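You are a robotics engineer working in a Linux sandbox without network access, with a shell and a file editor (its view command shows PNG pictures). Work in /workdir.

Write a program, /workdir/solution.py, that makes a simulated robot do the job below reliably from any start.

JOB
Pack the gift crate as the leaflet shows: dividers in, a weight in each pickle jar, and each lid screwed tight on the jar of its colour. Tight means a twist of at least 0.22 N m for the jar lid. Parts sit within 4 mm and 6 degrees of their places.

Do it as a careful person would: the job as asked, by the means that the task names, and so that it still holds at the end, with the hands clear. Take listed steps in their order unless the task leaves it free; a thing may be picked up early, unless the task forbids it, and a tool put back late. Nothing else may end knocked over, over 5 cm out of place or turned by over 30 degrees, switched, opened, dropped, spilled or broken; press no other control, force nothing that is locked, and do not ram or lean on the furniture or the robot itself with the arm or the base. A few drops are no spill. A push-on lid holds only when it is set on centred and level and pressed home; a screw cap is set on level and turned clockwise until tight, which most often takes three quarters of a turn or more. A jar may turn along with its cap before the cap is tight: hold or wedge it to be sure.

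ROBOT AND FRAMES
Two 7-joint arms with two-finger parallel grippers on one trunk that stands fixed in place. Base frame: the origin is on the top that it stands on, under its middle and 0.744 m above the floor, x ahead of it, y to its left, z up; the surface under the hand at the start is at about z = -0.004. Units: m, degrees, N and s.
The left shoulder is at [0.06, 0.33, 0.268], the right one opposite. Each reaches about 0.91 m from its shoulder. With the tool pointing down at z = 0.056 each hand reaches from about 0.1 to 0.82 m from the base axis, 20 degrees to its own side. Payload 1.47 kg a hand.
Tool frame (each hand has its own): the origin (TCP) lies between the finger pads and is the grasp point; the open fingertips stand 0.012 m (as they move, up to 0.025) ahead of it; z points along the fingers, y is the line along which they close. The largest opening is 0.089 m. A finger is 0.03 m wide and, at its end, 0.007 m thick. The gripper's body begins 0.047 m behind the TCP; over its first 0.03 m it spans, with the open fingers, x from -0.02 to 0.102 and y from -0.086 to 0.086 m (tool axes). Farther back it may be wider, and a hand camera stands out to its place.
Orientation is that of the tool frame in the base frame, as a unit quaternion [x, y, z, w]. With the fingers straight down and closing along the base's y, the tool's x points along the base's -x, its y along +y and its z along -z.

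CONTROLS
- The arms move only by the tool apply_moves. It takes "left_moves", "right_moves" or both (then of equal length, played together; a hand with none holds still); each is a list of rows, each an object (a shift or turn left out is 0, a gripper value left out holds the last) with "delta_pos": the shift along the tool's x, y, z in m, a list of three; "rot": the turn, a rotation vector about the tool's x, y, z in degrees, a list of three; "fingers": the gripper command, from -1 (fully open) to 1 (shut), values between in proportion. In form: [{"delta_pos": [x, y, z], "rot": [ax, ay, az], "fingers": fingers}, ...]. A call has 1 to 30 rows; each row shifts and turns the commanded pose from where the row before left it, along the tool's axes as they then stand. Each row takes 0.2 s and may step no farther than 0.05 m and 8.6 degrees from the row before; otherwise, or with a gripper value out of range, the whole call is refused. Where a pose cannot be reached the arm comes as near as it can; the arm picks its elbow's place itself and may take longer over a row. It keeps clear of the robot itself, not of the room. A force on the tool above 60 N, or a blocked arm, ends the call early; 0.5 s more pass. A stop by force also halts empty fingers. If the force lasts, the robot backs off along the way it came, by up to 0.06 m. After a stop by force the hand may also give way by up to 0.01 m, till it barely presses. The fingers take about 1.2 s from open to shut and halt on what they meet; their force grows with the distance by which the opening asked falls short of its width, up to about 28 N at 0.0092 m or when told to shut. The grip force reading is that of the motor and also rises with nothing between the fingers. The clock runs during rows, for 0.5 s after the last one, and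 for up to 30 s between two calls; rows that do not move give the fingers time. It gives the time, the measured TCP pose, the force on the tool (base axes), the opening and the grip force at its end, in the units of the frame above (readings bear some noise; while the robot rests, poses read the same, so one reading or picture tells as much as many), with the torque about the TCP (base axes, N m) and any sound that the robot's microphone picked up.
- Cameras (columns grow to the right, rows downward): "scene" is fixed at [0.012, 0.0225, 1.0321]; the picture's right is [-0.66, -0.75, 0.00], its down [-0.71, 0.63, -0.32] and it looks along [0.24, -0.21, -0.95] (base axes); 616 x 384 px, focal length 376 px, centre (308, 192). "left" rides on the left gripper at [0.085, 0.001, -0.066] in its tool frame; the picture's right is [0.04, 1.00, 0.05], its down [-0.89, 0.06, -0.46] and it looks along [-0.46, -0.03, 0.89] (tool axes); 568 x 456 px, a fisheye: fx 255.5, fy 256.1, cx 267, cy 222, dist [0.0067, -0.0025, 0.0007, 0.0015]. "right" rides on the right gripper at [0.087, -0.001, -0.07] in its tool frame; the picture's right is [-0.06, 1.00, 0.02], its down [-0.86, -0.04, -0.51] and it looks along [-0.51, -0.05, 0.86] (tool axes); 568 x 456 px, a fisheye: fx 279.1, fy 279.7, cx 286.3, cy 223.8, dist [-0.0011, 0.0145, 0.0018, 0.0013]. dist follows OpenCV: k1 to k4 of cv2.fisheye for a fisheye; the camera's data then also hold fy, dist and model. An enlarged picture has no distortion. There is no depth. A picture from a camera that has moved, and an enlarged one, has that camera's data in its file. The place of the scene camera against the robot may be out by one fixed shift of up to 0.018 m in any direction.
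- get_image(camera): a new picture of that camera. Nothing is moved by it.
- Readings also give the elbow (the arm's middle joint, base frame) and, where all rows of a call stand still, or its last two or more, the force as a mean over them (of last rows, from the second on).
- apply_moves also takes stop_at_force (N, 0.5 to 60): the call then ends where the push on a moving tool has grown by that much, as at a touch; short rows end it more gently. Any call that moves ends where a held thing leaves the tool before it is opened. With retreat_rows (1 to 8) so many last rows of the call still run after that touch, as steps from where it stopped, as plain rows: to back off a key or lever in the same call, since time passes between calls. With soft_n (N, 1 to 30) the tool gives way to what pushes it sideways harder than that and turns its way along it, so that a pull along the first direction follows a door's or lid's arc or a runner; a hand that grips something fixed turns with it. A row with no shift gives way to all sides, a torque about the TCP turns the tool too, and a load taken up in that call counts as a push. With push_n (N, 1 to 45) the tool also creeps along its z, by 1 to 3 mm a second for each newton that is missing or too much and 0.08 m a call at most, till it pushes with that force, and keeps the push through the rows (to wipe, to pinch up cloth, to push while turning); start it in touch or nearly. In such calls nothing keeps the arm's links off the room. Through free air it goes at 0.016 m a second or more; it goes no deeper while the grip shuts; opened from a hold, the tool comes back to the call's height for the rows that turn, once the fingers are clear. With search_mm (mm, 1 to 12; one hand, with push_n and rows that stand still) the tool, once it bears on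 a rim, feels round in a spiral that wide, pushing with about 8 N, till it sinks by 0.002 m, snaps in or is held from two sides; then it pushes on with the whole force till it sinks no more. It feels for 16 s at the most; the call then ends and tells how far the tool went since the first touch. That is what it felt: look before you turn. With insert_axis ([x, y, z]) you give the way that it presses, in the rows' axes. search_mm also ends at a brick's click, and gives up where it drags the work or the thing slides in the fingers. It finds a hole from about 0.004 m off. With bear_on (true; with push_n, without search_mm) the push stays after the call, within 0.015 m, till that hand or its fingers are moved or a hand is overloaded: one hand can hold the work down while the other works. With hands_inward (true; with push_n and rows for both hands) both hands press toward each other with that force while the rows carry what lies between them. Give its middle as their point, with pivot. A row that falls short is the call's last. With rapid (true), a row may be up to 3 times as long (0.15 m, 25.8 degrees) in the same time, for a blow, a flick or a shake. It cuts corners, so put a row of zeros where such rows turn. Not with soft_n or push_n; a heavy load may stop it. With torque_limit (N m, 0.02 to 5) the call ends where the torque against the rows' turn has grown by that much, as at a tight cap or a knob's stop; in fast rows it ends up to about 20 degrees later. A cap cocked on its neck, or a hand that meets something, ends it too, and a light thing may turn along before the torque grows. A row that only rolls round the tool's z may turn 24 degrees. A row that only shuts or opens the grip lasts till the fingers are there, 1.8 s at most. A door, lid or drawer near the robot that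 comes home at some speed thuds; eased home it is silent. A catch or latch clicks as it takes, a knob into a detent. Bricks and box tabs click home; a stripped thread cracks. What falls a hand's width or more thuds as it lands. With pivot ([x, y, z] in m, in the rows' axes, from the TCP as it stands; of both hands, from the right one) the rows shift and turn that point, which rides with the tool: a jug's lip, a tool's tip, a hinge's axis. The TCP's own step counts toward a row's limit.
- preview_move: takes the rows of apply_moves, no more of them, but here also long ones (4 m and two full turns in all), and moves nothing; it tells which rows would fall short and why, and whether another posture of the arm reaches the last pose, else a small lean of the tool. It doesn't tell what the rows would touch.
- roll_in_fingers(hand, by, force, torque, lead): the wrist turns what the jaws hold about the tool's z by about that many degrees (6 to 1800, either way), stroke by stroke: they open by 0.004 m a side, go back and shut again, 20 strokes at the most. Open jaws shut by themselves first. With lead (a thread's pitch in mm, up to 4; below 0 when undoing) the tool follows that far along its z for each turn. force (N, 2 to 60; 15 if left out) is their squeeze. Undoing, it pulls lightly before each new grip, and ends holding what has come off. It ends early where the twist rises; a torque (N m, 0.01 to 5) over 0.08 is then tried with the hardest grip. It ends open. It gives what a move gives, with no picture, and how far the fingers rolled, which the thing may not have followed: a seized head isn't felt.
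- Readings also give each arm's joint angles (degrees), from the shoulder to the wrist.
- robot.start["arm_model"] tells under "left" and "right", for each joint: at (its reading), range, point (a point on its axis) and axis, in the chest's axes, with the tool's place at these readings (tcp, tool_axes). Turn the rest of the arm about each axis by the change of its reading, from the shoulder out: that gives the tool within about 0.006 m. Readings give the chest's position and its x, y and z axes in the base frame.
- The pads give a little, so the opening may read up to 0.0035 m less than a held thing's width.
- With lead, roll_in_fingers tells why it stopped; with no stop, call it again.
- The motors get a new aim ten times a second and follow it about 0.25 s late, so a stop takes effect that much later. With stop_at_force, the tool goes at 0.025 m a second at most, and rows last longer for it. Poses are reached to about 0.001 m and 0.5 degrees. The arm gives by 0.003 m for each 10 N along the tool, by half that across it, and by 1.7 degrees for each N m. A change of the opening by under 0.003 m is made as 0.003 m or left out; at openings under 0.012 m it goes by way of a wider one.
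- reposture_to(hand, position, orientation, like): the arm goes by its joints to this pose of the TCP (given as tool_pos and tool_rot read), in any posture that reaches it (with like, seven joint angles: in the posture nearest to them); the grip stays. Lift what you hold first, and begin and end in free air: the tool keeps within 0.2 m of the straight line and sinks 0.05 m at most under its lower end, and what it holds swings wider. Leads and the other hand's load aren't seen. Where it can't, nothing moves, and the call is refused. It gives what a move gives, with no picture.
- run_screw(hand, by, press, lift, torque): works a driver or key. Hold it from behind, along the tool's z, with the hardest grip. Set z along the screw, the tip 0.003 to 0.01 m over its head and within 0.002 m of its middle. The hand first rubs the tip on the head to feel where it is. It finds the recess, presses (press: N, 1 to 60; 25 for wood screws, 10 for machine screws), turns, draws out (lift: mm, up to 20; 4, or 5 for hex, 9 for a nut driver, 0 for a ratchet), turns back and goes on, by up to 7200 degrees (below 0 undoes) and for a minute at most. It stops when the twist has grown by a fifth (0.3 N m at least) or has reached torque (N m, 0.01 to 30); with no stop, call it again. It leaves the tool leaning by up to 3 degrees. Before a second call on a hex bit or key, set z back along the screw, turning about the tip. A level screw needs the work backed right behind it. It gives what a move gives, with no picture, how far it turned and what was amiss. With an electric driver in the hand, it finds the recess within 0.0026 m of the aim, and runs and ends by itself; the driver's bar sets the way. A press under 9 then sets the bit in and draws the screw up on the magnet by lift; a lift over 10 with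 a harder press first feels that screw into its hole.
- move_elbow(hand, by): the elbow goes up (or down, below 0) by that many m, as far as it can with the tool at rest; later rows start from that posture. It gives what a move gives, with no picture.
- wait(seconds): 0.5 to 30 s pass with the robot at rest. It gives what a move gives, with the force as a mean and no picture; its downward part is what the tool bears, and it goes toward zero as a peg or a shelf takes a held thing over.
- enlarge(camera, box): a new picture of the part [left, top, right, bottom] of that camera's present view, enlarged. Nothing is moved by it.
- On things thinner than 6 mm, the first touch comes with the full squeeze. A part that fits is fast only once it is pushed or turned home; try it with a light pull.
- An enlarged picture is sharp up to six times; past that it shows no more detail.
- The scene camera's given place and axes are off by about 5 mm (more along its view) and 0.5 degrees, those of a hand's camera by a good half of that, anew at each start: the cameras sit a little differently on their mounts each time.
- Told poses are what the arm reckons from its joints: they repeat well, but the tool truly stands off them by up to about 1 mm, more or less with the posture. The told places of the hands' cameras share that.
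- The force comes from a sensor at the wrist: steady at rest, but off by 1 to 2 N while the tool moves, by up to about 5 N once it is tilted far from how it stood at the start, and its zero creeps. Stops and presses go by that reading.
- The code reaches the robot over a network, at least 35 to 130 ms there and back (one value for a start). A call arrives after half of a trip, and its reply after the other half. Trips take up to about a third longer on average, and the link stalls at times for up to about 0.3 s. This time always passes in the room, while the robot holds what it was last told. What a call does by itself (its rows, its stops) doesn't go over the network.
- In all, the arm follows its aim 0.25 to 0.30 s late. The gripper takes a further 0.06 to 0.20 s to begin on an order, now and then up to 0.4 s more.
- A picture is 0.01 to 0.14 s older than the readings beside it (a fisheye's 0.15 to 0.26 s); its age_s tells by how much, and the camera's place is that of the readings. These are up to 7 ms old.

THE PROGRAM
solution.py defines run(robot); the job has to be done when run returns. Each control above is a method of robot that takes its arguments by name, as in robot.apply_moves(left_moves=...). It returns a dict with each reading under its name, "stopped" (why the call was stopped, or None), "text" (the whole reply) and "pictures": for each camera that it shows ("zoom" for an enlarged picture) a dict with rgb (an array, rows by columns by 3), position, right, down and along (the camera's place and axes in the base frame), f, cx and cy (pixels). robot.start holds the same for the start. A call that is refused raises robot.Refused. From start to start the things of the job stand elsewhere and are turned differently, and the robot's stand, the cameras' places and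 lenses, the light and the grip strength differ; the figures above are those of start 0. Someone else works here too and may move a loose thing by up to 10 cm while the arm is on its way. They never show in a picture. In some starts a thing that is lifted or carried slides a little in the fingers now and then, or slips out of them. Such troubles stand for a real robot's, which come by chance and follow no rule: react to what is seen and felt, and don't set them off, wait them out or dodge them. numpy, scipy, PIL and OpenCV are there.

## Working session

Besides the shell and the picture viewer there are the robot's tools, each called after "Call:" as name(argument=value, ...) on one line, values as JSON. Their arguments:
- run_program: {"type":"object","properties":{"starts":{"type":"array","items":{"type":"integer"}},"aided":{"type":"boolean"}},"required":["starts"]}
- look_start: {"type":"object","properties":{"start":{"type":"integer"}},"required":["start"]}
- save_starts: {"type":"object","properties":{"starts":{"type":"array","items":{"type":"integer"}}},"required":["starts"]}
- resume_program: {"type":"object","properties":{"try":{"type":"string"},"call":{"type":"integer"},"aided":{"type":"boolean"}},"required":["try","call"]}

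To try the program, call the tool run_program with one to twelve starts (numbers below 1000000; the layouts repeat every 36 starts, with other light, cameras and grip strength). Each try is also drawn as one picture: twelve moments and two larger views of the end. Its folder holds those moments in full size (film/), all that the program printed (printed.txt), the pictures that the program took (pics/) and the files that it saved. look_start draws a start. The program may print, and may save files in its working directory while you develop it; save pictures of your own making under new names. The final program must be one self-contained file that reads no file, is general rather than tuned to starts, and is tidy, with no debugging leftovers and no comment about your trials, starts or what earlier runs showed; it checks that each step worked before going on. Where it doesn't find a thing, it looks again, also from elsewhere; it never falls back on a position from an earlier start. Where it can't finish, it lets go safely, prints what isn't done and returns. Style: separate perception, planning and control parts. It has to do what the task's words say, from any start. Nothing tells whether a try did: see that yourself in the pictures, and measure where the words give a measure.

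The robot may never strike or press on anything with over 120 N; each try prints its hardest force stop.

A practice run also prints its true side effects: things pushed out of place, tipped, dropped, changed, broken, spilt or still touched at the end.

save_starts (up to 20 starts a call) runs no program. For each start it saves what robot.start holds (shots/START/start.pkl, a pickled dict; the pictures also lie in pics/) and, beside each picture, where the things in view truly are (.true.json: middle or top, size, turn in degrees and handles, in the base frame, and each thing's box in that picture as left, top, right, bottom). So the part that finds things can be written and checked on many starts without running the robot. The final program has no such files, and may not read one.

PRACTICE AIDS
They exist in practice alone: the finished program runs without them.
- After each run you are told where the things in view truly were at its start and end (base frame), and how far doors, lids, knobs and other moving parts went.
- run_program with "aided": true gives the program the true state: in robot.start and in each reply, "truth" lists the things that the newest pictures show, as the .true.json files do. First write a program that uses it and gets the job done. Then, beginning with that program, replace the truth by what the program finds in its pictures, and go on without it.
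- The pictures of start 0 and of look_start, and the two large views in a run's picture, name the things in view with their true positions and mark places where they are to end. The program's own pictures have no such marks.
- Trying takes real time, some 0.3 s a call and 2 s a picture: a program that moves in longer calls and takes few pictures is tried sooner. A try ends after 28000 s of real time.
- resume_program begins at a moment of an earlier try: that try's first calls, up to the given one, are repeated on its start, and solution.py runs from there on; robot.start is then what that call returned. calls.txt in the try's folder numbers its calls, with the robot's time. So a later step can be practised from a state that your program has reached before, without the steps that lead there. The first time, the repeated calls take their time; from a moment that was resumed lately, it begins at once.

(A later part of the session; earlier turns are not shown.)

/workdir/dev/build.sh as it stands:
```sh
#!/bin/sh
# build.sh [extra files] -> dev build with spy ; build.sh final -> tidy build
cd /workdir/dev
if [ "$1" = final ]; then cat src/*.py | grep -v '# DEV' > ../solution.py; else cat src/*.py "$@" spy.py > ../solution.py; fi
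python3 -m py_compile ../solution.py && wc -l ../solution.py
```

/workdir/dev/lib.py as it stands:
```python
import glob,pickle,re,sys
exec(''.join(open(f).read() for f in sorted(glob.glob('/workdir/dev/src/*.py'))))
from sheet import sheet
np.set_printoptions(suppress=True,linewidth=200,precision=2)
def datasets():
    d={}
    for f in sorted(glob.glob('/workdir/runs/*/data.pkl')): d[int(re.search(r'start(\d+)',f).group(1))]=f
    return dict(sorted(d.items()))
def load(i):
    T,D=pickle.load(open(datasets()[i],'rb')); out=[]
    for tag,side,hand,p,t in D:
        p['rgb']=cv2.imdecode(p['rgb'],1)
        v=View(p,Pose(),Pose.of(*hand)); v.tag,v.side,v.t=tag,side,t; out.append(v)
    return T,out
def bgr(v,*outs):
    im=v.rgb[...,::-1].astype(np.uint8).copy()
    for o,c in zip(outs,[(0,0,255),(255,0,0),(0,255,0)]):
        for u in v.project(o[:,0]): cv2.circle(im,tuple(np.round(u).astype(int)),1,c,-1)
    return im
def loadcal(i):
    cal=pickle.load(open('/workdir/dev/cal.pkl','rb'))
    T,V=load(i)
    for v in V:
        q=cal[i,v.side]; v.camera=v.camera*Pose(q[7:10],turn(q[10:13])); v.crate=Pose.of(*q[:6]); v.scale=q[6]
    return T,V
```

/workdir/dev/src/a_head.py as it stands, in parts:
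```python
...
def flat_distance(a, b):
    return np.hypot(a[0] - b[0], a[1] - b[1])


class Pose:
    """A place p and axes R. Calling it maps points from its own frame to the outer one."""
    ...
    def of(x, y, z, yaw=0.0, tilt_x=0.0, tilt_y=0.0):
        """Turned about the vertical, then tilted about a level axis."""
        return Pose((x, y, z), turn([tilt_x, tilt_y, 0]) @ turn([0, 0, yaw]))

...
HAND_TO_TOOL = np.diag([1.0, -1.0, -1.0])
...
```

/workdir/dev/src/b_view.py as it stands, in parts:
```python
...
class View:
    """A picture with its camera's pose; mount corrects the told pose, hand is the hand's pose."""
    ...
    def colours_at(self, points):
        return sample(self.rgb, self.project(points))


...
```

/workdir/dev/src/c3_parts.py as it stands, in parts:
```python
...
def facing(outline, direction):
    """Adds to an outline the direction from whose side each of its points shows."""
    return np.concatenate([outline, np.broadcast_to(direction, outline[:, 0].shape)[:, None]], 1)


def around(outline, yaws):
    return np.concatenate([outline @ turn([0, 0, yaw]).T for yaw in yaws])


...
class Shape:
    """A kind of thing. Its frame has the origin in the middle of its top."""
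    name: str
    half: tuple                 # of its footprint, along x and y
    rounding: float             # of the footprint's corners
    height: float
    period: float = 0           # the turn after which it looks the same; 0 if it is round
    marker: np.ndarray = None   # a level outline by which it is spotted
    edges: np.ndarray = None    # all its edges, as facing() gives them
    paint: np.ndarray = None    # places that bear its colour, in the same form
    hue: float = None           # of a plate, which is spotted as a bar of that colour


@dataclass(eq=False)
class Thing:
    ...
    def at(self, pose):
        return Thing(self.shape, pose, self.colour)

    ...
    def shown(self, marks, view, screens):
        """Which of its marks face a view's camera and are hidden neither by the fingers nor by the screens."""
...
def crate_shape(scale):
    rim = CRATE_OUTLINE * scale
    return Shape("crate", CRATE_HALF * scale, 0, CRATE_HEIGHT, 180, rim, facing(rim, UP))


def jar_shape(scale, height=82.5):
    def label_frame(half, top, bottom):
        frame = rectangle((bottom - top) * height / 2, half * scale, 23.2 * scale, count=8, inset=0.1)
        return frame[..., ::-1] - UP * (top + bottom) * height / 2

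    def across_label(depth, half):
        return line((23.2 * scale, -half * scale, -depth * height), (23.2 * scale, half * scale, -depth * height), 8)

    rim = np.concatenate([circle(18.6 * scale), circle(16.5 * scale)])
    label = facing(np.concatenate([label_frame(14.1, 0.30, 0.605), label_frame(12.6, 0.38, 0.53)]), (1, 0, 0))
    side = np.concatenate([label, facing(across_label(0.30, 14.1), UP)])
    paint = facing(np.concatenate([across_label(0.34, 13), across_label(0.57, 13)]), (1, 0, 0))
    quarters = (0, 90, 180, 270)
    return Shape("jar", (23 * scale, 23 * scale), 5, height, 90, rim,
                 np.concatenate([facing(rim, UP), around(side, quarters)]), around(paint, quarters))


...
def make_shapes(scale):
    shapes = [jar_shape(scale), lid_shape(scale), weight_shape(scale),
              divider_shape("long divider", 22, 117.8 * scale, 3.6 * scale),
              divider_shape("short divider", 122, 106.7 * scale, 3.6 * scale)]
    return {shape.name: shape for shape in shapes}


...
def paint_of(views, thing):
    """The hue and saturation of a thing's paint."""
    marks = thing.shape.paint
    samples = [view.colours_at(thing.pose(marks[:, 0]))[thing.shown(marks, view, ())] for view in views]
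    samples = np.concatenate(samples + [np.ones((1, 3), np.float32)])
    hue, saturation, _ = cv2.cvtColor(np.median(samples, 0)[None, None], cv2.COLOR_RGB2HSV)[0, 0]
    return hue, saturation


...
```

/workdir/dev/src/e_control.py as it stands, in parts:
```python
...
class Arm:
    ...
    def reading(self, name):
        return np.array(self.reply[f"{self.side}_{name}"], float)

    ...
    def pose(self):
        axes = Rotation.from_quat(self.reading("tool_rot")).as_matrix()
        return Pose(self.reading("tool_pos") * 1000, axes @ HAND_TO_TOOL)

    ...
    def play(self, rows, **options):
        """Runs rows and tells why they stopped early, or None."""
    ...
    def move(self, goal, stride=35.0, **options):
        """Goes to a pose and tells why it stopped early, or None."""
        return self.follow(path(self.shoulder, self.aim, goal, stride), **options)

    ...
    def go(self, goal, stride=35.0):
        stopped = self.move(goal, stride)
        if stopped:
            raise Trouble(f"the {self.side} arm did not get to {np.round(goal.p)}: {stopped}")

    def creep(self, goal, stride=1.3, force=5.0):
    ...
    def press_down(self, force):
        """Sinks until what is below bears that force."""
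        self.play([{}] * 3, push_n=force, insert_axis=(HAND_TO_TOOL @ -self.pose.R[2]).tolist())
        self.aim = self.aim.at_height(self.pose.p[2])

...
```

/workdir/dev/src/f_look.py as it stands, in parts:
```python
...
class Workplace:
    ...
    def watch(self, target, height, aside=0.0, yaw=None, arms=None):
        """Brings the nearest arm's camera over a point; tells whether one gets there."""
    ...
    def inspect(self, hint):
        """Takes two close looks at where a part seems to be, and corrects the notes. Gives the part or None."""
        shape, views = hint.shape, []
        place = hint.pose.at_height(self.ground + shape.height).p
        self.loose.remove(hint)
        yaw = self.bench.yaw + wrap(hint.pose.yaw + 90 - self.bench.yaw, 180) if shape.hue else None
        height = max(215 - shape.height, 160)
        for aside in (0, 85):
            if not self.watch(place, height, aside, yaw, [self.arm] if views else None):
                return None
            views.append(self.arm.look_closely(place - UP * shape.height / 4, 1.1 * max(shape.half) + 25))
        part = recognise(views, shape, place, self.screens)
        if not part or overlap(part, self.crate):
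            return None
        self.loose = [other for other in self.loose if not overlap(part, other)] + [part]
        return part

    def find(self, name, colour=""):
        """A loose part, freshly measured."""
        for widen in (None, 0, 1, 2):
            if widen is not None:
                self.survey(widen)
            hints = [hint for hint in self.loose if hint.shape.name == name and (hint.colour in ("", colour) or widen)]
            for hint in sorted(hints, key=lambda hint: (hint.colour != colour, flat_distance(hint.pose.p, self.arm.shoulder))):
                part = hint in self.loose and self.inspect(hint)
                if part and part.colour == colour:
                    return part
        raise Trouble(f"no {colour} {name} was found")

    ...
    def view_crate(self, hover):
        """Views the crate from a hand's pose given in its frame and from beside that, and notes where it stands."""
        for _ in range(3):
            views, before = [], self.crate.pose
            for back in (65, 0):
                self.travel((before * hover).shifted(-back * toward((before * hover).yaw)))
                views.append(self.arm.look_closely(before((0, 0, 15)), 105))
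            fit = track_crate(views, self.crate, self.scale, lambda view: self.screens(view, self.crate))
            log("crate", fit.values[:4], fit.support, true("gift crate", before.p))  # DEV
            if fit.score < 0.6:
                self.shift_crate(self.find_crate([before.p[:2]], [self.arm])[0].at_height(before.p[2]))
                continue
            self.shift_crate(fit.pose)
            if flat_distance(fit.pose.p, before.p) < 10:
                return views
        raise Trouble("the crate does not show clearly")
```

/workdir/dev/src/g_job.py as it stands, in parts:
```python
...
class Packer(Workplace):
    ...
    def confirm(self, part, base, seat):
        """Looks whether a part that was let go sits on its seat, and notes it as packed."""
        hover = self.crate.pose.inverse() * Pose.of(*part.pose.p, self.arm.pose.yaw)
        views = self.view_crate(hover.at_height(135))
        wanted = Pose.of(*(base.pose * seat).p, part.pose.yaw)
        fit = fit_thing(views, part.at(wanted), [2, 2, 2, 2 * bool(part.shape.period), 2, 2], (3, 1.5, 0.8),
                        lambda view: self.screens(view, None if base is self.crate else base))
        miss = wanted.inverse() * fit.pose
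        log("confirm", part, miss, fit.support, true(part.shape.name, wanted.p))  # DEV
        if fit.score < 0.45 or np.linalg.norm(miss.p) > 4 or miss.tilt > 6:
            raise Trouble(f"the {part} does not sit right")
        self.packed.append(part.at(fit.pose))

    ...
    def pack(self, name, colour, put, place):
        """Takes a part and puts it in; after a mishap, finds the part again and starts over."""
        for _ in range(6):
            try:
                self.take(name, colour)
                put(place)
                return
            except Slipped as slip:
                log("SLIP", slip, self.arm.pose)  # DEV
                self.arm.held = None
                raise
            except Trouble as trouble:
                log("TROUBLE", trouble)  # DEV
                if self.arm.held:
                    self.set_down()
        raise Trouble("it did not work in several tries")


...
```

```bash
cd /workdir/runs; grep -h 'hint jar' 013*/log.txt | awk '$1<130' | cut -d' ' -f4-; grep -hB1 seated 013_start18/log.txt | grep '>' | sed 's/{.*}//' | cut -c1-90
cd ../dev; cat >> lib.py <<'E'
def log(*a): pass
def true(*a): pass
def loadrec(d):
    S=pickle.load(open(f'/workdir/runs/{d}/rec.pkl','rb')); SH=make_shapes(S.get('scale',1.1)); SH['crate']=crate_shape(S.get('scale',1.1))
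    def un(x):
        if isinstance(x,list): return [un(y) for y in x]
        if isinstance(x,tuple):
            if x[0]=='View':
                p=dict(S['pics'][x[1]]); p['rgb']=cv2.imdecode(p['rgb'],1)[...,::-1].copy()
                v=View(p,Pose(),Pose(*x[3]),x[4]); v.camera=Pose(*x[2]); v.serial=x[1]; return v
            if x[0]=='Pose': return Pose(x[1],x[2])
            if x[0]=='Shape': return SH.get(x[1]) or Shape(*x[1:])
            if x[0]=='Thing': return Thing(un(x[1]),un(x[2]),x[3])
        return x
    S['un']=un; S['shapes']=SH
    return S
def pic(S,k): return cv2.imdecode(S['pics'][k]['rgb'],1)
E
python3 - <<'E'
s=open('src/c3_parts.py').read()
s=s.replace('''bar of that colour
''','''bar of that colour
    white: np.ndarray = None    # places that are white, by which the light's tint is told
''')
s=s.replace('''    quarters = (0, 90, 180, 270)
''','''    white = facing(np.concatenate([across_label(0.41, 13), across_label(0.50, 13)]), (1, 0, 0))
    quarters = (0, 90, 180, 270)
''').replace("around(paint, quarters))","around(paint, quarters),\n                 white=around(white, quarters))")
a=s.index('    marks = thing.shape.paint'); b=s.index('    return hue, saturation')
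s=s[:a]+'''    def colour(marks, percentile):
        samples = [view.colours_at(thing.pose(marks[:, 0]))[thing.shown(marks, view, ())] for view in views]
        return np.percentile(np.concatenate(samples + [np.ones((1, 3))]), percentile, axis=0)

    white = 255 if thing.shape.white is None else colour(thing.shape.white, 70) + 1
    hue, saturation, _ = cv2.cvtColor(np.float32([[colour(thing.shape.paint, 50) / white]]), cv2.COLOR_RGB2HSV)[0, 0]
'''+s[b:]
open('src/c3_parts.py','w').write(s)
s=open('src/e_control.py').read()
s=s.replace('''        stopped = self.move(goal, stride)
''','''        stopped = self.move(goal, stride)
        if stopped == "fell short":
            stopped = self.move(goal, min(stride, 10))
''')
open('src/e_control.py','w').write(s)
s=open('src/g_job.py').read()
s=s.replace("self.packed.append(part.at(fit.pose))","self.packed.append(part.at(Pose.of(*fit.values[:4])))")
s=s.replace("for _ in range(6):\n            try:","for _ in range(4):\n            try:")
s=s.replace('''                log("TROUBLE", trouble)  # DEV
''','''                log("TROUBLE", trouble)  # DEV
                if "was found" in str(trouble): raise  # DEV
''')
open('src/g_job.py','w').write(s)
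s=open('src/f_look.py').read()
s=s.replace('''        for aside in (0, 85):
            if not self.watch(place, height, aside, yaw, [self.arm] if views else None):''','''        handy = [arm for arm in self.arms if 235 < flat_distance(arm.shoulder, place) < 600]
        for aside in (0, 85):
            if not self.watch(place, height, aside, yaw, [self.arm] if views else handy):''')
s=s.replace("for widen in (None, 0, 1, 2):","for widen in (None, 0, 1):")
open('src/f_look.py','w').write(s)
E
cat > t15.py <<'E'
from lib import *
R={}
for i in datasets():
    T,V=loadcal(i); C=[v for v in V if v.tag in('top','pre')]
    for a,b in zip(C[::2],C[1::2]):
        t=a.t
        if not t['name'].endswith('jar'): continue
        c=np.array(t['centre'])*1e3; c[2]+=t['size'][2]*500-.7
        R.setdefault(t['name'],[]).append(paint_of([a,b],Thing(jar_shape(a.scale),Pose.of(*c,t['yaw']))))
for n,A in R.items(): print(n,np.percentile(A,[0,10,50,90,100],axis=0).T.ravel())
E
python3 t15.py; ./build.sh
```

```text
hint jar 0.82 [452.2 -132.3 90.8 -1.42]
hint jar 0.77 [298.6 -214.0 86.8 -1.42]
hint jar 0.76 [429.3 151.8 90.8 -1.42]
hint jar 0.74 [268.5 143.8 90.8 -1.42]
hint jar 0.80 [352.1 -264.8 89.0 2.66]
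hint jar 0.79 [187.1 86.4 85.0 2.66]
hint jar 0.75 [258.3 -249.6 85.0 2.66]
hint jar 0.63 [298.3 21.0 85.0 2.66]
151 t254 p42   > r apply 3  [333.4 -21.0 65.0] F [-1.80 -1.80 5.80] M [-0.01 0.01 -0.01] w
195 t321 p52   > r apply 3  [307.2 -20.5 65.2] F [-0.40 -0.90 5.60] M [0.04 -0.03 -0.07] w
245 t387 p64   > r apply 3  [362.4 6.70 104.4] F [-0.20 -0.10 -1.10] M [-0.01 -0.03 0.00] 
297 t462 p76   > l apply 3  [303.3 -49.5 103.9] F [-0.50 -0.10 1.20] M [0.06 -0.01 0.02] w
460 t730 p122   > l apply 3  [304.6 9.00 105.3] F [-0.10 -0.10 -1.50] M [-0.01 -0.03 0.01]
506 t798 p132   > r apply 3  [361.2 -51.2 104.5] F [0.30 -0.40 -1.40] M [0.04 0.02 0.01] w
mango pickle jar [ 36.6   43.31  48.51  55.82 241.87   0.08   0.23   0.69   0.76   0.79]
lime pickle jar [104.57 113.41 122.89 129.47 130.63   0.19   0.25   0.4    0.46   0.47]
garlic pickle jar [165.4  262.09 267.56 284.82 287.13   0.03   0.12   0.45   0.51   0.52]
chilli pickle jar [  0.64   2.43   6.18 357.09 358.09   0.33   0.58   0.68   0.74   0.75]
1422 ../solution.py
```

```bash
cd /workdir/dev; python3 - <<'E'
s=open('src/c3_parts.py').read()
s=s.replace("[across_label(0.41, 13), across_label(0.50, 13)]","[across_label(depth, 13) for depth in (0.41, 0.44, 0.47, 0.50)]").replace("white, 70)","white, 90)")
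open('src/c3_parts.py','w').write(s)
s=open('src/e_control.py').read()
s=s.replace('''        self.play([{}] * 3, push_n=force, insert_axis=(HAND_TO_TOOL @ -self.pose.R[2]).tolist())
''','''        for _ in range(3):
            self.play([{}] * 5, push_n=force, insert_axis=(HAND_TO_TOOL @ -self.pose.R[2]).tolist())
            if self.reading("wrist_force")[2] > force / 2:
                break
''')
open('src/e_control.py','w').write(s)
E
python3 t15.py; ./build.sh
```

```text
mango pickle jar [39.67 42.79 47.93 50.89 55.34  0.37  0.42  0.7   0.77  0.8 ]
lime pickle jar [113.84 117.99 124.38 128.4  128.74   0.34   0.35   0.41   0.46   0.47]
garlic pickle jar [100.65 262.96 269.11 286.24 319.96   0.05   0.11   0.45   0.52   0.52]
chilli pickle jar [  0.65   1.87   6.26 356.98 357.88   0.43   0.58   0.67   0.75   0.76]
1425 ../solution.py
```

Call:
run_program(starts=[0,1,4,5,6,7,8,9,10,11,21,25], aided=true)

```text
start 0: the program ran to its end; ended at 1414 s after 893 calls; force stops 0; side effects: none; picture: runs/014_start0/film.png
truly, at the start (base frame, m): long divider middle [0.494, -0.155, 0.029], turned 84.0 degrees; short divider middle [0.451, -0.151, 0.029], turned 84.0 degrees; mango pickle jar middle [0.41, 0.003, 0.047], turned 15.0 degrees; pickle weight middle [0.268, 0.096, 0.016], turned 97.0 degrees; lime pickle jar middle [0.274, 0.002, 0.047], turned 99.0 degrees; pickle weight middle [0.263, -0.3, 0.016], turned 93.0 degrees; garlic pickle jar middle [0.347, -0.31, 0.047], turned -118.0 degrees; pickle weight middle [0.371, 0.151, 0.016], turned 99.0 degrees; chilli pickle jar middle [0.195, -0.318, 0.047], turned 178.0 degrees; pickle weight middle [0.22, -0.455, 0.016], turned -29.0 degrees; jar lid middle [0.275, -0.482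, 0.014], turned 68.0 degrees; jar lid middle [0.438, -0.455, 0.014], turned -105.0 degrees; jar lid middle [0.455, 0.21, 0.014], turned 66.0 degrees; jar lid middle [0.358, 0.236, 0.014], turned 155.0 degrees; pickle crate leaflet middle [0.622, -0.168, 0.129], turned -96.0 degrees; gift crate middle [0.337, -0.139, 0.029], turned -96.0 degrees
truly, at the end (base frame, m): long divider middle [0.341, -0.139, 0.035], turned 83.0 degrees; short divider middle [0.342, -0.14, 0.035], turned -7.0 degrees; mango pickle jar middle [0.375, -0.113, 0.053], turned -6.0 degrees; pickle weight middle [0.31, -0.167, 0.081], turned 68.0 degrees; lime pickle jar middle [0.31, -0.166, 0.053], turned 83.0 degrees; pickle weight middle [0.375, -0.113, 0.081], turned 110.0 degrees; garlic pickle jar middle [0.317, -0.106, 0.053], turned -99.0 degrees; pickle weight middle [0.317, -0.106, 0.081], turned 63.0 degrees; chilli pickle jar middle [0.366, -0.172, 0.053], turned 173.0 degrees; pickle weight middle [0.366, -0.173, 0.081], turned 30.0 degrees; jar lid middle [0.375, -0.113, 0.089], turned -116.0 degrees; jar lid middle [0.31, -0.166, 0.089], turned 55.0 degrees; jar lid middle [0.317, -0.106, 0.09], turned -99.0 degrees; jar lid middle [0.366, -0.172, 0.09], turned -27.0 degrees; gift crate middle [0.342, -0.139, 0.028], turned -97.0 degrees; pickle crate board middle [0.347, -0.14, 0.008], turned -96.0 degrees
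 play
    raise Slipped(f"the {self.held} slipped out of the fingers")
<run_path>.Slipped: the red lid slipped out of the fingers

start 1: the program ran to its end; ended at 857 s after 553 calls; force stops 0; side effects: none; picture: runs/014_start1/film.png
truly, at the start (base frame, m): long divider middle [0.469, -0.067, 0.032], turned 79.0 degrees; short divider middle [0.444, -0.057, 0.032], turned 79.0 degrees; lime pickle jar middle [0.222, -0.188, 0.051], turned -128.0 degrees; pickle weight middle [0.273, 0.142, 0.019], turned -72.0 degrees; chilli pickle jar middle [0.384, -0.204, 0.051], turned -37.0 degrees; pickle weight middle [0.281, -0.203, 0.019], turned -174.0 degrees; garlic pickle jar middle [0.475, 0.107, 0.051], turned -55.0 degrees; pickle weight middle [0.578, 0.217, 0.007], turned -85.0 degrees; mango pickle jar middle [0.354, 0.142, 0.051], turned -26.0 degrees; pickle weight middle [0.193, -0.387, 0.013], turned -29.0 degrees; jar lid middle [0.329, -0.36, 0.016], turned 142.0 degrees; jar lid middle [0.395, -0.384, 0.016], turned -93.0 degrees; jar lid middle [0.54, 0.286, 0.016], turned 154.0 degrees; jar lid middle [0.414, 0.306, 0.016], turned -141.0 degrees; pickle crate leaflet middle [0.622, -0.083, 0.13], turned -100.0 degrees; gift crate middle [0.339, -0.036, 0.031], turned -101.0 degrees
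truly, at the end (base frame, m): long divider middle [0.339, -0.037, 0.038], turned 80.0 degrees; short divider middle [0.339, -0.037, 0.038], turned -10.0 degrees; lime pickle jar middle [0.371, -0.014, 0.057], turned -100.0 degrees; pickle weight middle [0.37, -0.013, 0.087], turned -99.0 degrees; chilli pickle jar middle [0.308, -0.058, 0.057], turned -8.0 degrees; pickle weight middle [0.281, -0.203, 0.019], turned -174.0 degrees; garlic pickle jar middle [0.317, -0.006, 0.057], turned -100.0 degrees; pickle weight middle [0.437, 0.107, 0.019], turned 175.0 degrees; mango pickle jar middle [0.361, -0.069, 0.057], turned -10.0 degrees; pickle weight middle [0.193, -0.388, 0.013], turned -29.0 degrees; jar lid middle [0.329, -0.36, 0.016], turned 142.0 degrees; jar lid middle [0.395, -0.384, 0.016], turned -93.0 degrees; jar lid middle [0.54, 0.286, 0.016], turned 154.0 degrees; jar lid middle [0.414, 0.306, 0.016], turned -141.0 degrees; striped towel middle [0.197, -0.553, 0.019], its own corners [[0.203, -0.496, -0.001], [0.082, -0.612, 0.0], [0.287, -0.651, 0.0], [0.175, -0.482, 0.046]], 24% lying open; gift crate middle [0.339, -0.037, 0.031], turned -100.0 degrees
n play
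    raise Slipped(f"the {self.held} slipped out of the fingers")
<run_path>.Slipped: the weight slipped out of the fingers

start 4: the program ran to its end; ended at 1597 s after 1023 calls; force stops 0; side effects: none; picture: runs/014_start4/film.png
truly, at the start (base frame, m): long divider middle [0.421, -0.056, 0.029], turned -95.0 degrees; short divider middle [0.444, -0.075, 0.029], turned -91.0 degrees; garlic pickle jar middle [0.308, 0.163, 0.047], turned 153.0 degrees; pickle weight middle [0.215, 0.116, 0.016], turned 137.0 degrees; mango pickle jar middle [0.401, 0.052, 0.047], turned 55.0 degrees; pickle weight middle [0.232, -0.222, 0.016], turned 147.0 degrees; chilli pickle jar middle [0.197, -0.172, 0.047], turned 163.0 degrees; pickle weight middle [0.328, 0.347, 0.004], turned -149.0 degrees; lime pickle jar middle [0.391, -0.205, 0.047], turned 68.0 degrees; pickle weight middle [0.24, -0.368, 0.016], turned -92.0 degrees; jar lid middle [0.456, 0.314, 0.013], turned 79.0 degrees; jar lid middle [0.452, -0.358, 0.013], turned -118.0 degrees; jar lid middle [0.464, 0.206, 0.013], turned 114.0 degrees; jar lid middle [0.31, -0.393, 0.013], turned 161.0 degrees; gift crate middle [0.31, -0.046, 0.028], turned -95.0 degrees; pickle crate board middle [0.32, -0.047, 0.007], turned -95.0 degrees
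truly, at the end (base frame, m): long divider middle [0.328, 0.002, 0.035], turned -180.0 degrees; short divider middle [0.328, 0.001, 0.035], turned 90.0 degrees; garlic pickle jar middle [0.357, -0.026, 0.053], turned 0.0 degrees; pickle weight middle [0.257, 0.218, 0.029], turned -28.0 degrees; mango pickle jar middle [0.245, 0.189, 0.031], turned 69.0 degrees; pickle weight middle [0.357, -0.025, 0.083], turned 87.0 degrees; chilli pickle jar middle [0.356, 0.03, 0.053], turned 91.0 degrees; pickle weight middle [0.354, 0.03, 0.083], turned 61.0 degrees; lime pickle jar middle [0.3, -0.027, 0.053], turned 2.0 degrees; pickle weight middle [0.301, -0.027, 0.083], turned -127.0 degrees; jar lid middle [0.357, -0.026, 0.091], turned 131.0 degrees; jar lid middle [0.26, 0.223, 0.031], turned -23.0 degrees; jar lid middle [0.465, 0.206, 0.013], turned 114.0 degrees; jar lid middle [0.311, -0.393, 0.013], turned 161.0 degrees; striped towel middle [0.225, -0.576, 0.016], its own corners [[0.225, -0.518, -0.003], [0.117, -0.646, -0.003], [0.325, -0.663, -0.003], [0.196, -0.508, 0.044]], 24% lying open; checked napkin middle [0.325, 0.552, 0.008], its own corners [[0.373, 0.602, -0.005], [0.401, 0.499, 0.021], [0.304, 0.398, -0.005], [0.227, 0.655, -0.005]], 39% lying open
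 "solution.py", line 1112, in find
    raise Trouble(f"no {colour} {name} was found")
<run_path>.Trouble: no yellow lid was found

start 5: the program ran to its end; ended at 1213 s after 794 calls; force stops 0; side effects: none; picture: runs/014_start5/film.png
truly, at the start (base frame, m): long divider middle [0.496, 0.025, 0.032], turned 94.0 degrees; short divider middle [0.457, 0.022, 0.032], turned 94.0 degrees; mango pickle jar middle [0.246, 0.192, 0.05], turned 97.0 degrees; pickle weight middle [0.302, 0.221, 0.019], turned 159.0 degrees; chilli pickle jar middle [0.253, -0.108, 0.05], turned 10.0 degrees; pickle weight middle [0.303, -0.191, 0.019], turned -101.0 degrees; lime pickle jar middle [0.372, -0.122, 0.05], turned -70.0 degrees; pickle weight middle [0.318, 0.315, 0.019], turned -64.0 degrees; garlic pickle jar middle [0.316, 0.159, 0.05], turned 125.0 degrees; pickle weight middle [0.299, -0.349, 0.019], turned -72.0 degrees; jar lid middle [0.522, -0.241, 0.016], turned 26.0 degrees; jar lid middle [0.452, 0.263, 0.016], turned 106.0 degrees; jar lid middle [0.388, 0.36, 0.016], turned 156.0 degrees; jar lid middle [0.373, -0.248, 0.016], turned 180.0 degrees; gift crate middle [0.35, 0.015, 0.031], turned -86.0 degrees; pickle crate board middle [0.359, 0.015, 0.01], turned -86.0 degrees
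truly, at the end (base frame, m): long divider middle [0.354, 0.02, 0.037], turned 78.0 degrees; short divider middle [0.354, 0.021, 0.037], turned 169.0 degrees; mango pickle jar middle [0.386, 0.041, 0.055], turned 79.0 degrees; pickle weight middle [0.321, -0.001, 0.085], turned 118.0 degrees; chilli pickle jar middle [0.321, 0.0, 0.055], turned -11.0 degrees; pickle weight middle [0.333, 0.053, 0.085], turned -87.0 degrees; lime pickle jar middle [0.334, 0.052, 0.055], turned -102.0 degrees; pickle weight middle [0.387, 0.041, 0.085], turned -124.0 degrees; garlic pickle jar middle [0.375, -0.01, 0.055], turned 79.0 degrees; pickle weight middle [0.375, -0.01, 0.085], turned -38.0 degrees; jar lid middle [0.386, 0.041, 0.092], turned -121.0 degrees; jar lid middle [0.321, 0.0, 0.092], turned -114.0 degrees; jar lid middle [0.334, 0.052, 0.092], turned -24.0 degrees; jar lid middle [0.375, -0.01, 0.092], turned 70.0 degrees; gift crate middle [0.353, 0.02, 0.031], turned -101.0 degrees; pickle crate board middle [0.36, 0.015, 0.01], turned -86.0 degrees
ay
    raise Slipped(f"the {self.held} slipped out of the fingers")
<run_path>.Slipped: the purple lid slipped out of the fingers

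start 6: the program ran to its end; ended at 1509 s after 929 calls; force stops 0; side effects: none; picture: runs/014_start6/film.png
truly, at the start (base frame, m): long divider middle [0.471, 0.006, 0.031], turned 89.0 degrees; short divider middle [0.446, 0.03, 0.031], turned -85.0 degrees; lime pickle jar middle [0.393, 0.161, 0.05], turned -36.0 degrees; pickle weight middle [0.267, 0.249, 0.018], turned 37.0 degrees; mango pickle jar middle [0.248, 0.161, 0.05], turned -91.0 degrees; pickle weight middle [0.208, -0.148, 0.018], turned 44.0 degrees; chilli pickle jar middle [0.36, -0.145, 0.05], turned -18.0 degrees; pickle weight middle [0.489, 0.306, 0.018], turned -24.0 degrees; garlic pickle jar middle [0.279, -0.199, 0.05], turned 8.0 degrees; pickle weight middle [0.226, -0.344, 0.018], turned 160.0 degrees; jar lid middle [0.481, -0.346, 0.012], turned -69.0 degrees; jar lid middle [0.352, -0.228, 0.015], turned -172.0 degrees; jar lid middle [0.292, 0.365, 0.015], turned -155.0 degrees; jar lid middle [0.481, 0.383, 0.011], turned 168.0 degrees; pickle crate leaflet middle [0.615, -0.022, 0.129], turned -91.0 degrees; gift crate middle [0.324, 0.009, 0.03], turned -91.0 degrees
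truly, at the end (base frame, m): long divider middle [0.328, 0.008, 0.037], turned 86.0 degrees; short divider middle [0.329, 0.008, 0.037], turned -4.0 degrees; lime pickle jar middle [0.359, 0.035, 0.056], turned -94.0 degrees; pickle weight middle [0.297, -0.018, 0.086], turned -8.0 degrees; mango pickle jar middle [0.298, -0.018, 0.056], turned -94.0 degrees; pickle weight middle [0.359, 0.035, 0.086], turned 69.0 degrees; chilli pickle jar middle [0.304, 0.039, 0.056], turned -4.0 degrees; pickle weight middle [0.304, 0.04, 0.086], turned -76.0 degrees; garlic pickle jar middle [0.352, -0.022, 0.056], turned -4.0 degrees; pickle weight middle [0.353, -0.023, 0.086], turned -114.0 degrees; jar lid middle [0.359, 0.035, 0.093], turned 170.0 degrees; jar lid middle [0.298, -0.018, 0.093], turned -57.0 degrees; jar lid middle [0.304, 0.039, 0.094], turned 16.0 degrees; jar lid middle [0.352, -0.022, 0.094], turned -87.0 degrees; checked napkin middle [0.3, 0.607, 0.01], its own corners [[0.345, 0.661, -0.003], [0.379, 0.559, 0.023], [0.289, 0.452, -0.003], [0.196, 0.704, -0.003]], 39% lying open; striped towel middle [0.273, -0.524, 0.019], its own corners [[0.269, -0.467, -0.001], [0.169, -0.602, -0.001], [0.378, -0.605, -0.001], [0.239, -0.458, 0.046]], 24% lying open

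start 7: the program ran to its end; ended at 1227 s after 796 calls; force stops 0; side effects: none; picture: runs/014_start7/film.png
truly, at the start (base frame, m): long divider middle [0.517, -0.005, 0.03], turned 94.0 degrees; short divider middle [0.46, -0.008, 0.03], turned 89.0 degrees; lime pickle jar middle [0.308, -0.16, 0.048], turned 57.0 degrees; pickle weight middle [0.292, 0.082, 0.016], turned 114.0 degrees; mango pickle jar middle [0.496, -0.15, 0.048], turned 93.0 degrees; pickle weight middle [0.258, -0.245, 0.016], turned -107.0 degrees; chilli pickle jar middle [0.498, 0.103, 0.048], turned -14.0 degrees; pickle weight middle [0.329, 0.233, 0.016], turned -167.0 degrees; garlic pickle jar middle [0.259, 0.199, 0.048], turned -28.0 degrees; pickle weight middle [0.306, -0.296, 0.016], turned -150.0 degrees; jar lid middle [0.365, -0.373, 0.014], turned -16.0 degrees; jar lid middle [0.526, -0.321, 0.014], turned -88.0 degrees; jar lid middle [0.5, 0.285, 0.014], turned -20.0 degrees; jar lid middle [0.44, 0.383, 0.002], turned 173.0 degrees; gift crate middle [0.37, -0.014, 0.029], turned -86.0 degrees; pickle crate board middle [0.379, -0.014, 0.008], turned -86.0 degrees
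truly, at the end (base frame, m): long divider middle [0.375, -0.011, 0.036], turned 92.0 degrees; short divider middle [0.375, -0.011, 0.036], turned 2.0 degrees; lime pickle jar middle [0.402, 0.016, 0.054], turned 93.0 degrees; pickle weight middle [0.347, -0.039, 0.084], turned -63.0 degrees; mango pickle jar middle [0.348, -0.038, 0.054], turned 92.0 degrees; pickle weight middle [0.404, -0.037, 0.084], turned -89.0 degrees; chilli pickle jar middle [0.348, 0.015, 0.054], turned 2.0 degrees; pickle weight middle [0.402, 0.016, 0.084], turned 165.0 degrees; garlic pickle jar middle [0.404, -0.037, 0.054], turned -88.0 degrees; pickle weight middle [0.348, 0.015, 0.084], turned -118.0 degrees; jar lid middle [0.402, 0.016, 0.092], turned -130.0 degrees; jar lid middle [0.348, -0.038, 0.092], turned -29.0 degrees; jar lid middle [0.348, 0.015, 0.092], turned 174.0 degrees; jar lid middle [0.44, 0.383, 0.002], turned 173.0 degrees; gift crate middle [0.375, -0.011, 0.029], turned -88.0 degrees; pickle crate board middle [0.38, -0.014, 0.008], turned -86.0 degrees
 play
    raise Slipped(f"the {self.held} slipped out of the fingers")
<run_path>.Slipped: the red lid slipped out of the fingers

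start 8: the program ran to its end; ended at 464 s after 288 calls; force stops 0; side effects: none; picture: runs/014_start8/film.png
truly, at the start (base frame, m): long divider middle [0.483, 0.094, 0.033], turned 95.0 degrees; short divider middle [0.441, 0.09, 0.033], turned 95.0 degrees; chilli pickle jar middle [0.244, 0.203, 0.05], turned -161.0 degrees; pickle weight middle [0.206, 0.255, 0.02], turned 120.0 degrees; garlic pickle jar middle [0.39, 0.2, 0.05], turned -22.0 degrees; pickle weight middle [0.327, -0.051, 0.02], turned -110.0 degrees; mango pickle jar middle [0.477, -0.091, 0.05], turned -20.0 degrees; pickle weight middle [0.311, 0.39, 0.02], turned -162.0 degrees; lime pickle jar middle [0.239, -0.07, 0.05], turned 60.0 degrees; pickle weight middle [0.304, -0.231, 0.02], turned 163.0 degrees; jar lid middle [0.485, -0.271, 0.017], turned -39.0 degrees; jar lid middle [0.491, 0.357, 0.015], turned -132.0 degrees; jar lid middle [0.392, -0.285, 0.017], turned -114.0 degrees; jar lid middle [0.381, 0.414, 0.017], turned 53.0 degrees; gift crate middle [0.326, 0.081, 0.032], turned -85.0 degrees; pickle crate board middle [0.336, 0.082, 0.011], turned -85.0 degrees
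truly, at the end (base frame, m): long divider middle [0.326, 0.08, 0.038], turned 94.0 degrees; short divider middle [0.327, 0.081, 0.038], turned -176.0 degrees; chilli pickle jar middle [0.353, 0.113, 0.056], turned -176.0 degrees; pickle weight middle [0.206, 0.255, 0.02], turned 120.0 degrees; garlic pickle jar middle [0.391, 0.19, 0.05], turned -30.0 degrees; pickle weight middle [0.327, -0.051, 0.02], turned -110.0 degrees; mango pickle jar middle [0.477, -0.091, 0.05], turned -20.0 degrees; pickle weight middle [0.311, 0.39, 0.02], turned -162.0 degrees; lime pickle jar middle [0.239, -0.07, 0.05], turned 60.0 degrees; pickle weight middle [0.304, -0.231, 0.02], turned 163.0 degrees; jar lid middle [0.485, -0.271, 0.017], turned -39.0 degrees; jar lid middle [0.491, 0.357, 0.015], turned -132.0 degrees; jar lid middle [0.392, -0.285, 0.017], turned -114.0 degrees; jar lid middle [0.381, 0.414, 0.017], turned 53.0 degrees; gift crate middle [0.326, 0.081, 0.032], turned -86.0 degrees; pickle crate board middle [0.336, 0.082, 0.011], turned -85.0 degrees
ay
    raise Slipped(f"the {self.held} slipped out of the fingers")
<run_path>.Slipped: the purple jar slipped out of the fingers

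start 9: the program ran to its end; ended at 1027 s after 671 calls; force stops 0; side effects: none; picture: runs/014_start9/film.png
truly, at the start (base frame, m): long divider middle [0.422, 0.069, 0.033], turned 87.0 degrees; short divider middle [0.461, 0.075, 0.033], turned 84.0 degrees; mango pickle jar middle [0.446, -0.133, 0.051], turned 116.0 degrees; pickle weight middle [0.22, 0.282, 0.02], turned -171.0 degrees; garlic pickle jar middle [0.395, 0.199, 0.051], turned 151.0 degrees; pickle weight middle [0.285, -0.062, 0.02], turned 146.0 degrees; lime pickle jar middle [0.281, 0.177, 0.051], turned -157.0 degrees; pickle weight middle [0.468, 0.406, 0.02], turned 47.0 degrees; chilli pickle jar middle [0.236, -0.14, 0.051], turned -123.0 degrees; pickle weight middle [0.267, -0.276, 0.02], turned 60.0 degrees; jar lid middle [0.507, -0.273, 0.017], turned 115.0 degrees; jar lid middle [0.394, 0.449, 0.006], turned 77.0 degrees; jar lid middle [0.364, -0.265, 0.017], turned 122.0 degrees; jar lid middle [0.43, 0.329, 0.017], turned -40.0 degrees; pickle crate leaflet middle [0.619, 0.128, 0.132], turned -89.0 degrees; gift crate middle [0.33, 0.06, 0.032], turned -88.0 degrees
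truly, at the end (base frame, m): long divider middle [0.331, 0.06, 0.038], turned 92.0 degrees; short divider middle [0.331, 0.06, 0.038], turned -178.0 degrees; mango pickle jar middle [0.358, 0.089, 0.056], turned -178.0 degrees; pickle weight middle [0.359, 0.035, 0.085], turned 178.0 degrees; garlic pickle jar middle [0.304, 0.031, 0.056], turned 92.0 degrees; pickle weight middle [0.359, 0.089, 0.085], turned -153.0 degrees; lime pickle jar middle [0.303, 0.086, 0.056], turned -178.0 degrees; pickle weight middle [0.304, 0.087, 0.085], turned -13.0 degrees; chilli pickle jar middle [0.359, 0.034, 0.056], turned -89.0 degrees; pickle weight middle [0.305, 0.031, 0.085], turned 108.0 degrees; jar lid middle [0.496, -0.046, 0.017], turned -127.0 degrees; jar lid middle [0.394, 0.449, 0.006], turned 77.0 degrees; jar lid middle [0.364, -0.265, 0.017], turned 122.0 degrees; jar lid middle [0.43, 0.329, 0.017], turned -40.0 degrees; pickle crate leaflet middle [0.619, 0.128, 0.132], turned -89.0 degrees; gift crate middle [0.331, 0.06, 0.032], turned -88.0 degrees
ay
    raise Slipped(f"the {self.held} slipped out of the fingers")
<run_path>.Slipped: the yellow lid slipped out of the fingers

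start 10: the program ran to its end; ended at 218 s after 131 calls; force stops 0; side effects: the hand isn't clear of crate long; picture: runs/014_start10/film.png
truly, at the start (base frame, m): long divider middle [0.483, -0.03, 0.024], turned 84.0 degrees; short divider middle [0.441, -0.026, 0.024], turned 84.0 degrees; garlic pickle jar middle [0.295, 0.114, 0.042], turned 126.0 degrees; pickle weight middle [0.318, 0.229, 0.011], turned 132.0 degrees; mango pickle jar middle [0.243, -0.15, 0.042], turned -117.0 degrees; pickle weight middle [0.29, -0.23, 0.011], turned -55.0 degrees; chilli pickle jar middle [0.431, 0.145, 0.042], turned -135.0 degrees; pickle weight middle [0.511, 0.3, 0.011], turned -128.0 degrees; lime pickle jar middle [0.424, -0.129, 0.042], turned 166.0 degrees; pickle weight middle [0.233, -0.373, 0.011], turned 166.0 degrees; jar lid middle [0.424, -0.316, 0.009], turned 5.0 degrees; jar lid middle [0.487, -0.322, 0.005], turned -166.0 degrees; jar lid middle [0.32, 0.298, 0.009], turned -12.0 degrees; jar lid middle [0.43, 0.237, 0.009], turned 66.0 degrees; gift crate middle [0.328, -0.015, 0.023], turned -96.0 degrees; pickle crate board middle [0.338, -0.016, 0.003], turned -96.0 degrees
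truly, at the end (base frame, m): long divider middle [0.483, -0.03, 0.024], turned 84.0 degrees; short divider middle [0.441, -0.026, 0.024], turned 84.0 degrees; garlic pickle jar middle [0.295, 0.114, 0.042], turned 126.0 degrees; pickle weight middle [0.318, 0.229, 0.011], turned 132.0 degrees; mango pickle jar middle [0.243, -0.15, 0.042], turned -117.0 degrees; pickle weight middle [0.29, -0.23, 0.011], turned -55.0 degrees; chilli pickle jar middle [0.431, 0.145, 0.042], turned -135.0 degrees; pickle weight middle [0.511, 0.3, 0.011], turned -128.0 degrees; lime pickle jar middle [0.424, -0.129, 0.042], turned 166.0 degrees; pickle weight middle [0.233, -0.373, 0.011], turned 166.0 degrees; jar lid middle [0.424, -0.316, 0.009], turned 5.0 degrees; jar lid middle [0.487, -0.322, 0.005], turned -166.0 degrees; jar lid middle [0.32, 0.298, 0.009], turned -12.0 degrees; jar lid middle [0.43, 0.237, 0.009], turned 66.0 degrees; pickle crate leaflet middle [0.62, -0.038, 0.123], turned -95.0 degrees; gift crate middle [0.328, -0.015, 0.023], turned -96.0 degrees

    raise Slipped(f"the {self.held} slipped out of the fingers")
<run_path>.Slipped: the long divider slipped out of the fingers

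start 11: the program ran to its end; ended at 1186 s after 723 calls; force stops 0; side effects: none; picture: runs/014_start11/film.png
truly, at the start (base frame, m): long divider middle [0.405, 0.101, 0.028], turned 85.0 degrees; short divider middle [0.446, 0.097, 0.028], turned 85.0 degrees; chilli pickle jar middle [0.42, 0.21, 0.045], turned -147.0 degrees; pickle weight middle [0.206, 0.248, 0.014], turned 29.0 degrees; lime pickle jar middle [0.236, 0.343, 0.045], turned 99.0 degrees; pickle weight middle [0.189, -0.059, 0.014], turned 46.0 degrees; mango pickle jar middle [0.273, -0.013, 0.045], turned -23.0 degrees; pickle weight middle [0.387, 0.496, 0.003], turned 81.0 degrees; garlic pickle jar middle [0.398, -0.037, 0.045], turned 42.0 degrees; pickle weight middle [0.253, -0.129, 0.014], turned 35.0 degrees; jar lid middle [0.457, 0.446, 0.012], turned 14.0 degrees; jar lid middle [0.406, -0.194, 0.012], turned 130.0 degrees; jar lid middle [0.35, -0.241, 0.012], turned 74.0 degrees; jar lid middle [0.46, 0.314, 0.012], turned 47.0 degrees; pickle crate leaflet middle [0.59, 0.142, 0.127], turned -94.0 degrees; gift crate middle [0.295, 0.11, 0.027], turned -95.0 degrees
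truly, at the end (base frame, m): long divider middle [0.296, 0.11, 0.033], turned 85.0 degrees; short divider middle [0.295, 0.11, 0.033], turned 176.0 degrees; chilli pickle jar middle [0.325, 0.137, 0.051], turned 175.0 degrees; pickle weight middle [0.206, 0.248, 0.014], turned 29.0 degrees; lime pickle jar middle [0.266, 0.084, 0.051], turned -4.0 degrees; pickle weight middle [0.265, 0.086, 0.08], turned 61.0 degrees; mango pickle jar middle [0.27, 0.14, 0.051], turned -5.0 degrees; pickle weight middle [0.271, 0.14, 0.08], turned 1.0 degrees; garlic pickle jar middle [0.322, 0.079, 0.051], turned 85.0 degrees; pickle weight middle [0.325, 0.136, 0.08], turned 47.0 degrees; jar lid middle [0.457, 0.446, 0.012], turned 14.0 degrees; jar lid middle [0.406, -0.194, 0.012], turned 130.0 degrees; jar lid middle [0.35, -0.241, 0.012], turned 74.0 degrees; jar lid middle [0.46, 0.314, 0.012], turned 47.0 degrees; gift crate middle [0.295, 0.11, 0.027], turned -95.0 degrees; pickle crate board middle [0.305, 0.109, 0.006], turned -95.0 degrees
y", line 1353, in pack
    raise Trouble("it did not work in several tries")
<run_path>.Trouble: it did not work in several tries

start 21: the program ran to its end; ended at 1189 s after 798 calls; force stops 0; side effects: none; picture: runs/014_start21/film.png
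truly, at the start (base frame, m): long divider middle [0.534, -0.353, 0.033], turned 111.0 degrees; short divider middle [0.515, -0.37, 0.033], turned 104.0 degrees; lime pickle jar middle [0.334, -0.608, 0.051], turned 157.0 degrees; pickle weight middle [0.281, -0.266, 0.02], turned 86.0 degrees; chilli pickle jar middle [0.322, -0.191, 0.051], turned -87.0 degrees; pickle weight middle [0.416, -0.524, 0.02], turned 107.0 degrees; garlic pickle jar middle [0.513, -0.561, 0.051], turned 30.0 degrees; pickle weight middle [0.325, -0.108, 0.02], turned -106.0 degrees; mango pickle jar middle [0.464, -0.181, 0.051], turned 152.0 degrees; pickle weight middle [0.469, -0.751, 0.02], turned 123.0 degrees; jar lid middle [0.652, -0.624, 0.014], turned -7.0 degrees; jar lid middle [0.371, -0.017, 0.017], turned -170.0 degrees; jar lid middle [0.467, -0.055, 0.017], turned 130.0 degrees; jar lid middle [0.575, -0.666, 0.017], turned -27.0 degrees; gift crate middle [0.407, -0.397, 0.032], turned -76.0 degrees; pickle crate board middle [0.416, -0.395, 0.011], turned -76.0 degrees
truly, at the end (base frame, m): long divider middle [0.423, -0.397, 0.039], turned 100.0 degrees; short divider middle [0.422, -0.398, 0.039], turned -170.0 degrees; lime pickle jar middle [0.444, -0.364, 0.057], turned -170.0 degrees; pickle weight middle [0.445, -0.363, 0.086], turned 65.0 degrees; chilli pickle jar middle [0.4, -0.429, 0.057], turned -170.0 degrees; pickle weight middle [0.389, -0.372, 0.086], turned 151.0 degrees; garlic pickle jar middle [0.389, -0.373, 0.057], turned 10.0 degrees; pickle weight middle [0.4, -0.429, 0.086], turned -173.0 degrees; mango pickle jar middle [0.456, -0.421, 0.057], turned 100.0 degrees; pickle weight middle [0.455, -0.422, 0.086], turned 151.0 degrees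; jar lid middle [0.444, -0.364, 0.094], turned -57.0 degrees; jar lid middle [0.4, -0.429, 0.094], turned -81.0 degrees; jar lid middle [0.389, -0.373, 0.095], turned -1.0 degrees; jar lid middle [0.456, -0.421, 0.094], turned -157.0 degrees; gift crate middle [0.422, -0.397, 0.032], turned -80.0 degrees; pickle crate board middle [0.416, -0.395, 0.011], turned -76.0 degrees
ay
    raise Slipped(f"the {self.held} slipped out of the fingers")
<run_path>.Slipped: the yellow lid slipped out of the fingers

start 25: the program ran to its end; ended at 1239 s after 809 calls; force stops 0; side effects: none; picture: runs/014_start25/film.png
truly, at the start (base frame, m): long divider middle [0.453, 0.026, 0.028], turned -83.0 degrees; short divider middle [0.473, 0.043, 0.028], turned -88.0 degrees; chilli pickle jar middle [0.395, -0.1, 0.047], turned 127.0 degrees; pickle weight middle [0.249, 0.225, 0.015], turned 125.0 degrees; garlic pickle jar middle [0.402, 0.165, 0.047], turned -30.0 degrees; pickle weight middle [0.288, -0.19, 0.015], turned 137.0 degrees; lime pickle jar middle [0.221, 0.107, 0.047], turned 139.0 degrees; pickle weight middle [0.351, 0.347, 0.015], turned 143.0 degrees; mango pickle jar middle [0.255, -0.142, 0.047], turned 60.0 degrees; pickle weight middle [0.333, -0.377, 0.003], turned 174.0 degrees; jar lid middle [0.436, 0.336, 0.012], turned -115.0 degrees; jar lid middle [0.336, 0.277, 0.012], turned -12.0 degrees; jar lid middle [0.529, -0.358, 0.006], turned 150.0 degrees; jar lid middle [0.496, -0.2, 0.012], turned 107.0 degrees; gift crate middle [0.345, 0.014, 0.027], turned -83.0 degrees; pickle crate board middle [0.355, 0.015, 0.006], turned -83.0 degrees
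truly, at the end (base frame, m): long divider middle [0.356, 0.011, 0.034], turned -90.0 degrees; short divider middle [0.355, 0.011, 0.034], turned 0.0 degrees; chilli pickle jar middle [0.384, 0.039, 0.052], turned 90.0 degrees; pickle weight middle [0.328, 0.039, 0.082], turned 92.0 degrees; garlic pickle jar middle [0.327, -0.017, 0.052], turned -90.0 degrees; pickle weight middle [0.383, 0.04, 0.082], turned 152.0 degrees; lime pickle jar middle [0.327, 0.039, 0.052], turned -180.0 degrees; pickle weight middle [0.384, -0.015, 0.082], turned 86.0 degrees; mango pickle jar middle [0.383, -0.016, 0.052], turned 90.0 degrees; pickle weight middle [0.328, -0.016, 0.082], turned -121.0 degrees; jar lid middle [0.384, 0.039, 0.09], turned -75.0 degrees; jar lid middle [0.327, -0.017, 0.09], turned 35.0 degrees; jar lid middle [0.327, 0.039, 0.091], turned 73.0 degrees; jar lid middle [0.383, -0.016, 0.091], turned -4.0 degrees; gift crate middle [0.355, 0.01, 0.027], turned -90.0 degrees; pickle crate board middle [0.355, 0.015, 0.006], turned -83.0 degrees
ay
    raise Slipped(f"the {self.held} slipped out of the fingers")
<run_path>.Slipped: the yellow lid slipped out of the fingers
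```

```bash
cd /workdir
cd runs; for d in 014*; do echo "== $d $(grep END $d/log.txt | cut -d' ' -f6)"; grep -E ' (TROUBLE|SLIP) ' $d/log.txt | grep -v straight | cut -d' ' -f1,4- | cut -c1-80 | head -4; grep -B1 SLIP $d/log.txt | head -1 | sed -E "s/'pivot[^]]*\]//; s/stopped in//" | cut -d' ' -f7- | cut -c1-150; done
```

```text
== 014_start0 1661.62
892 TROUBLE the fingers did not shut on the red lid
== 014_start1 967.58
332 TROUBLE the purple jar is no longer where it was seen
== 014_start10 279.04
131 SLIP the long divider slipped out of the fingers [482.6 -31.1 76.8 84.4 0.01
r apply 7  [482.6 -31.1 76.8] F [-0.30 -0.70 0.30] M [0.07 -0.05 0.00] w 0.00  row 7 (right hand): the held thing left the tool 
== 014_start11 1237.58
403 TROUBLE the right arm did not get to [207. 240. 148.]: fell short
588 TROUBLE the right arm did not get to [207. 240. 148.]: fell short
645 TROUBLE the right arm did not get to [207. 240. 148.]: fell short
711 TROUBLE the hand met something on its way to the weight
== 014_start21 1382.63
797 TROUBLE the fingers did not shut on the yellow lid
== 014_start25 1451.42
808 TROUBLE the fingers did not shut on the yellow lid
== 014_start4 1867.80
240 TROUBLE the short divider does not go into its place
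873 TROUBLE the yellow lid does not get tight
1023 TROUBLE no yellow lid was found
== 014_start5 1417.64
793 TROUBLE the fingers did not shut on the purple lid
== 014_start6 1739.19
189 TROUBLE the long divider does not go into its place
== 014_start7 1468.75
795 TROUBLE the fingers did not shut on the red lid
== 014_start8 529.68
288 SLIP the purple jar slipped out of the fingers [389.7 200.3 208.5 -22.3 -0.0
l apply 7  [389.7 200.3 208.5] F [-0.20 0.20 0.40] M [-0.04 -0.01 0.01] w 12.10  row 6 (left hand): the held thing left the tool 
== 014_start9 1118.17
671 SLIP the yellow lid slipped out of the fingers [480.8 -19.3 178.2 125.2 0.26
r apply 26  [480.8 -19.3 178.2] F [1.10 0.20 0.10] M [-0.03 0.16 -0.01] w 19.60  row 18 (right hand): the held thing left the tool ['heard: thud']
```

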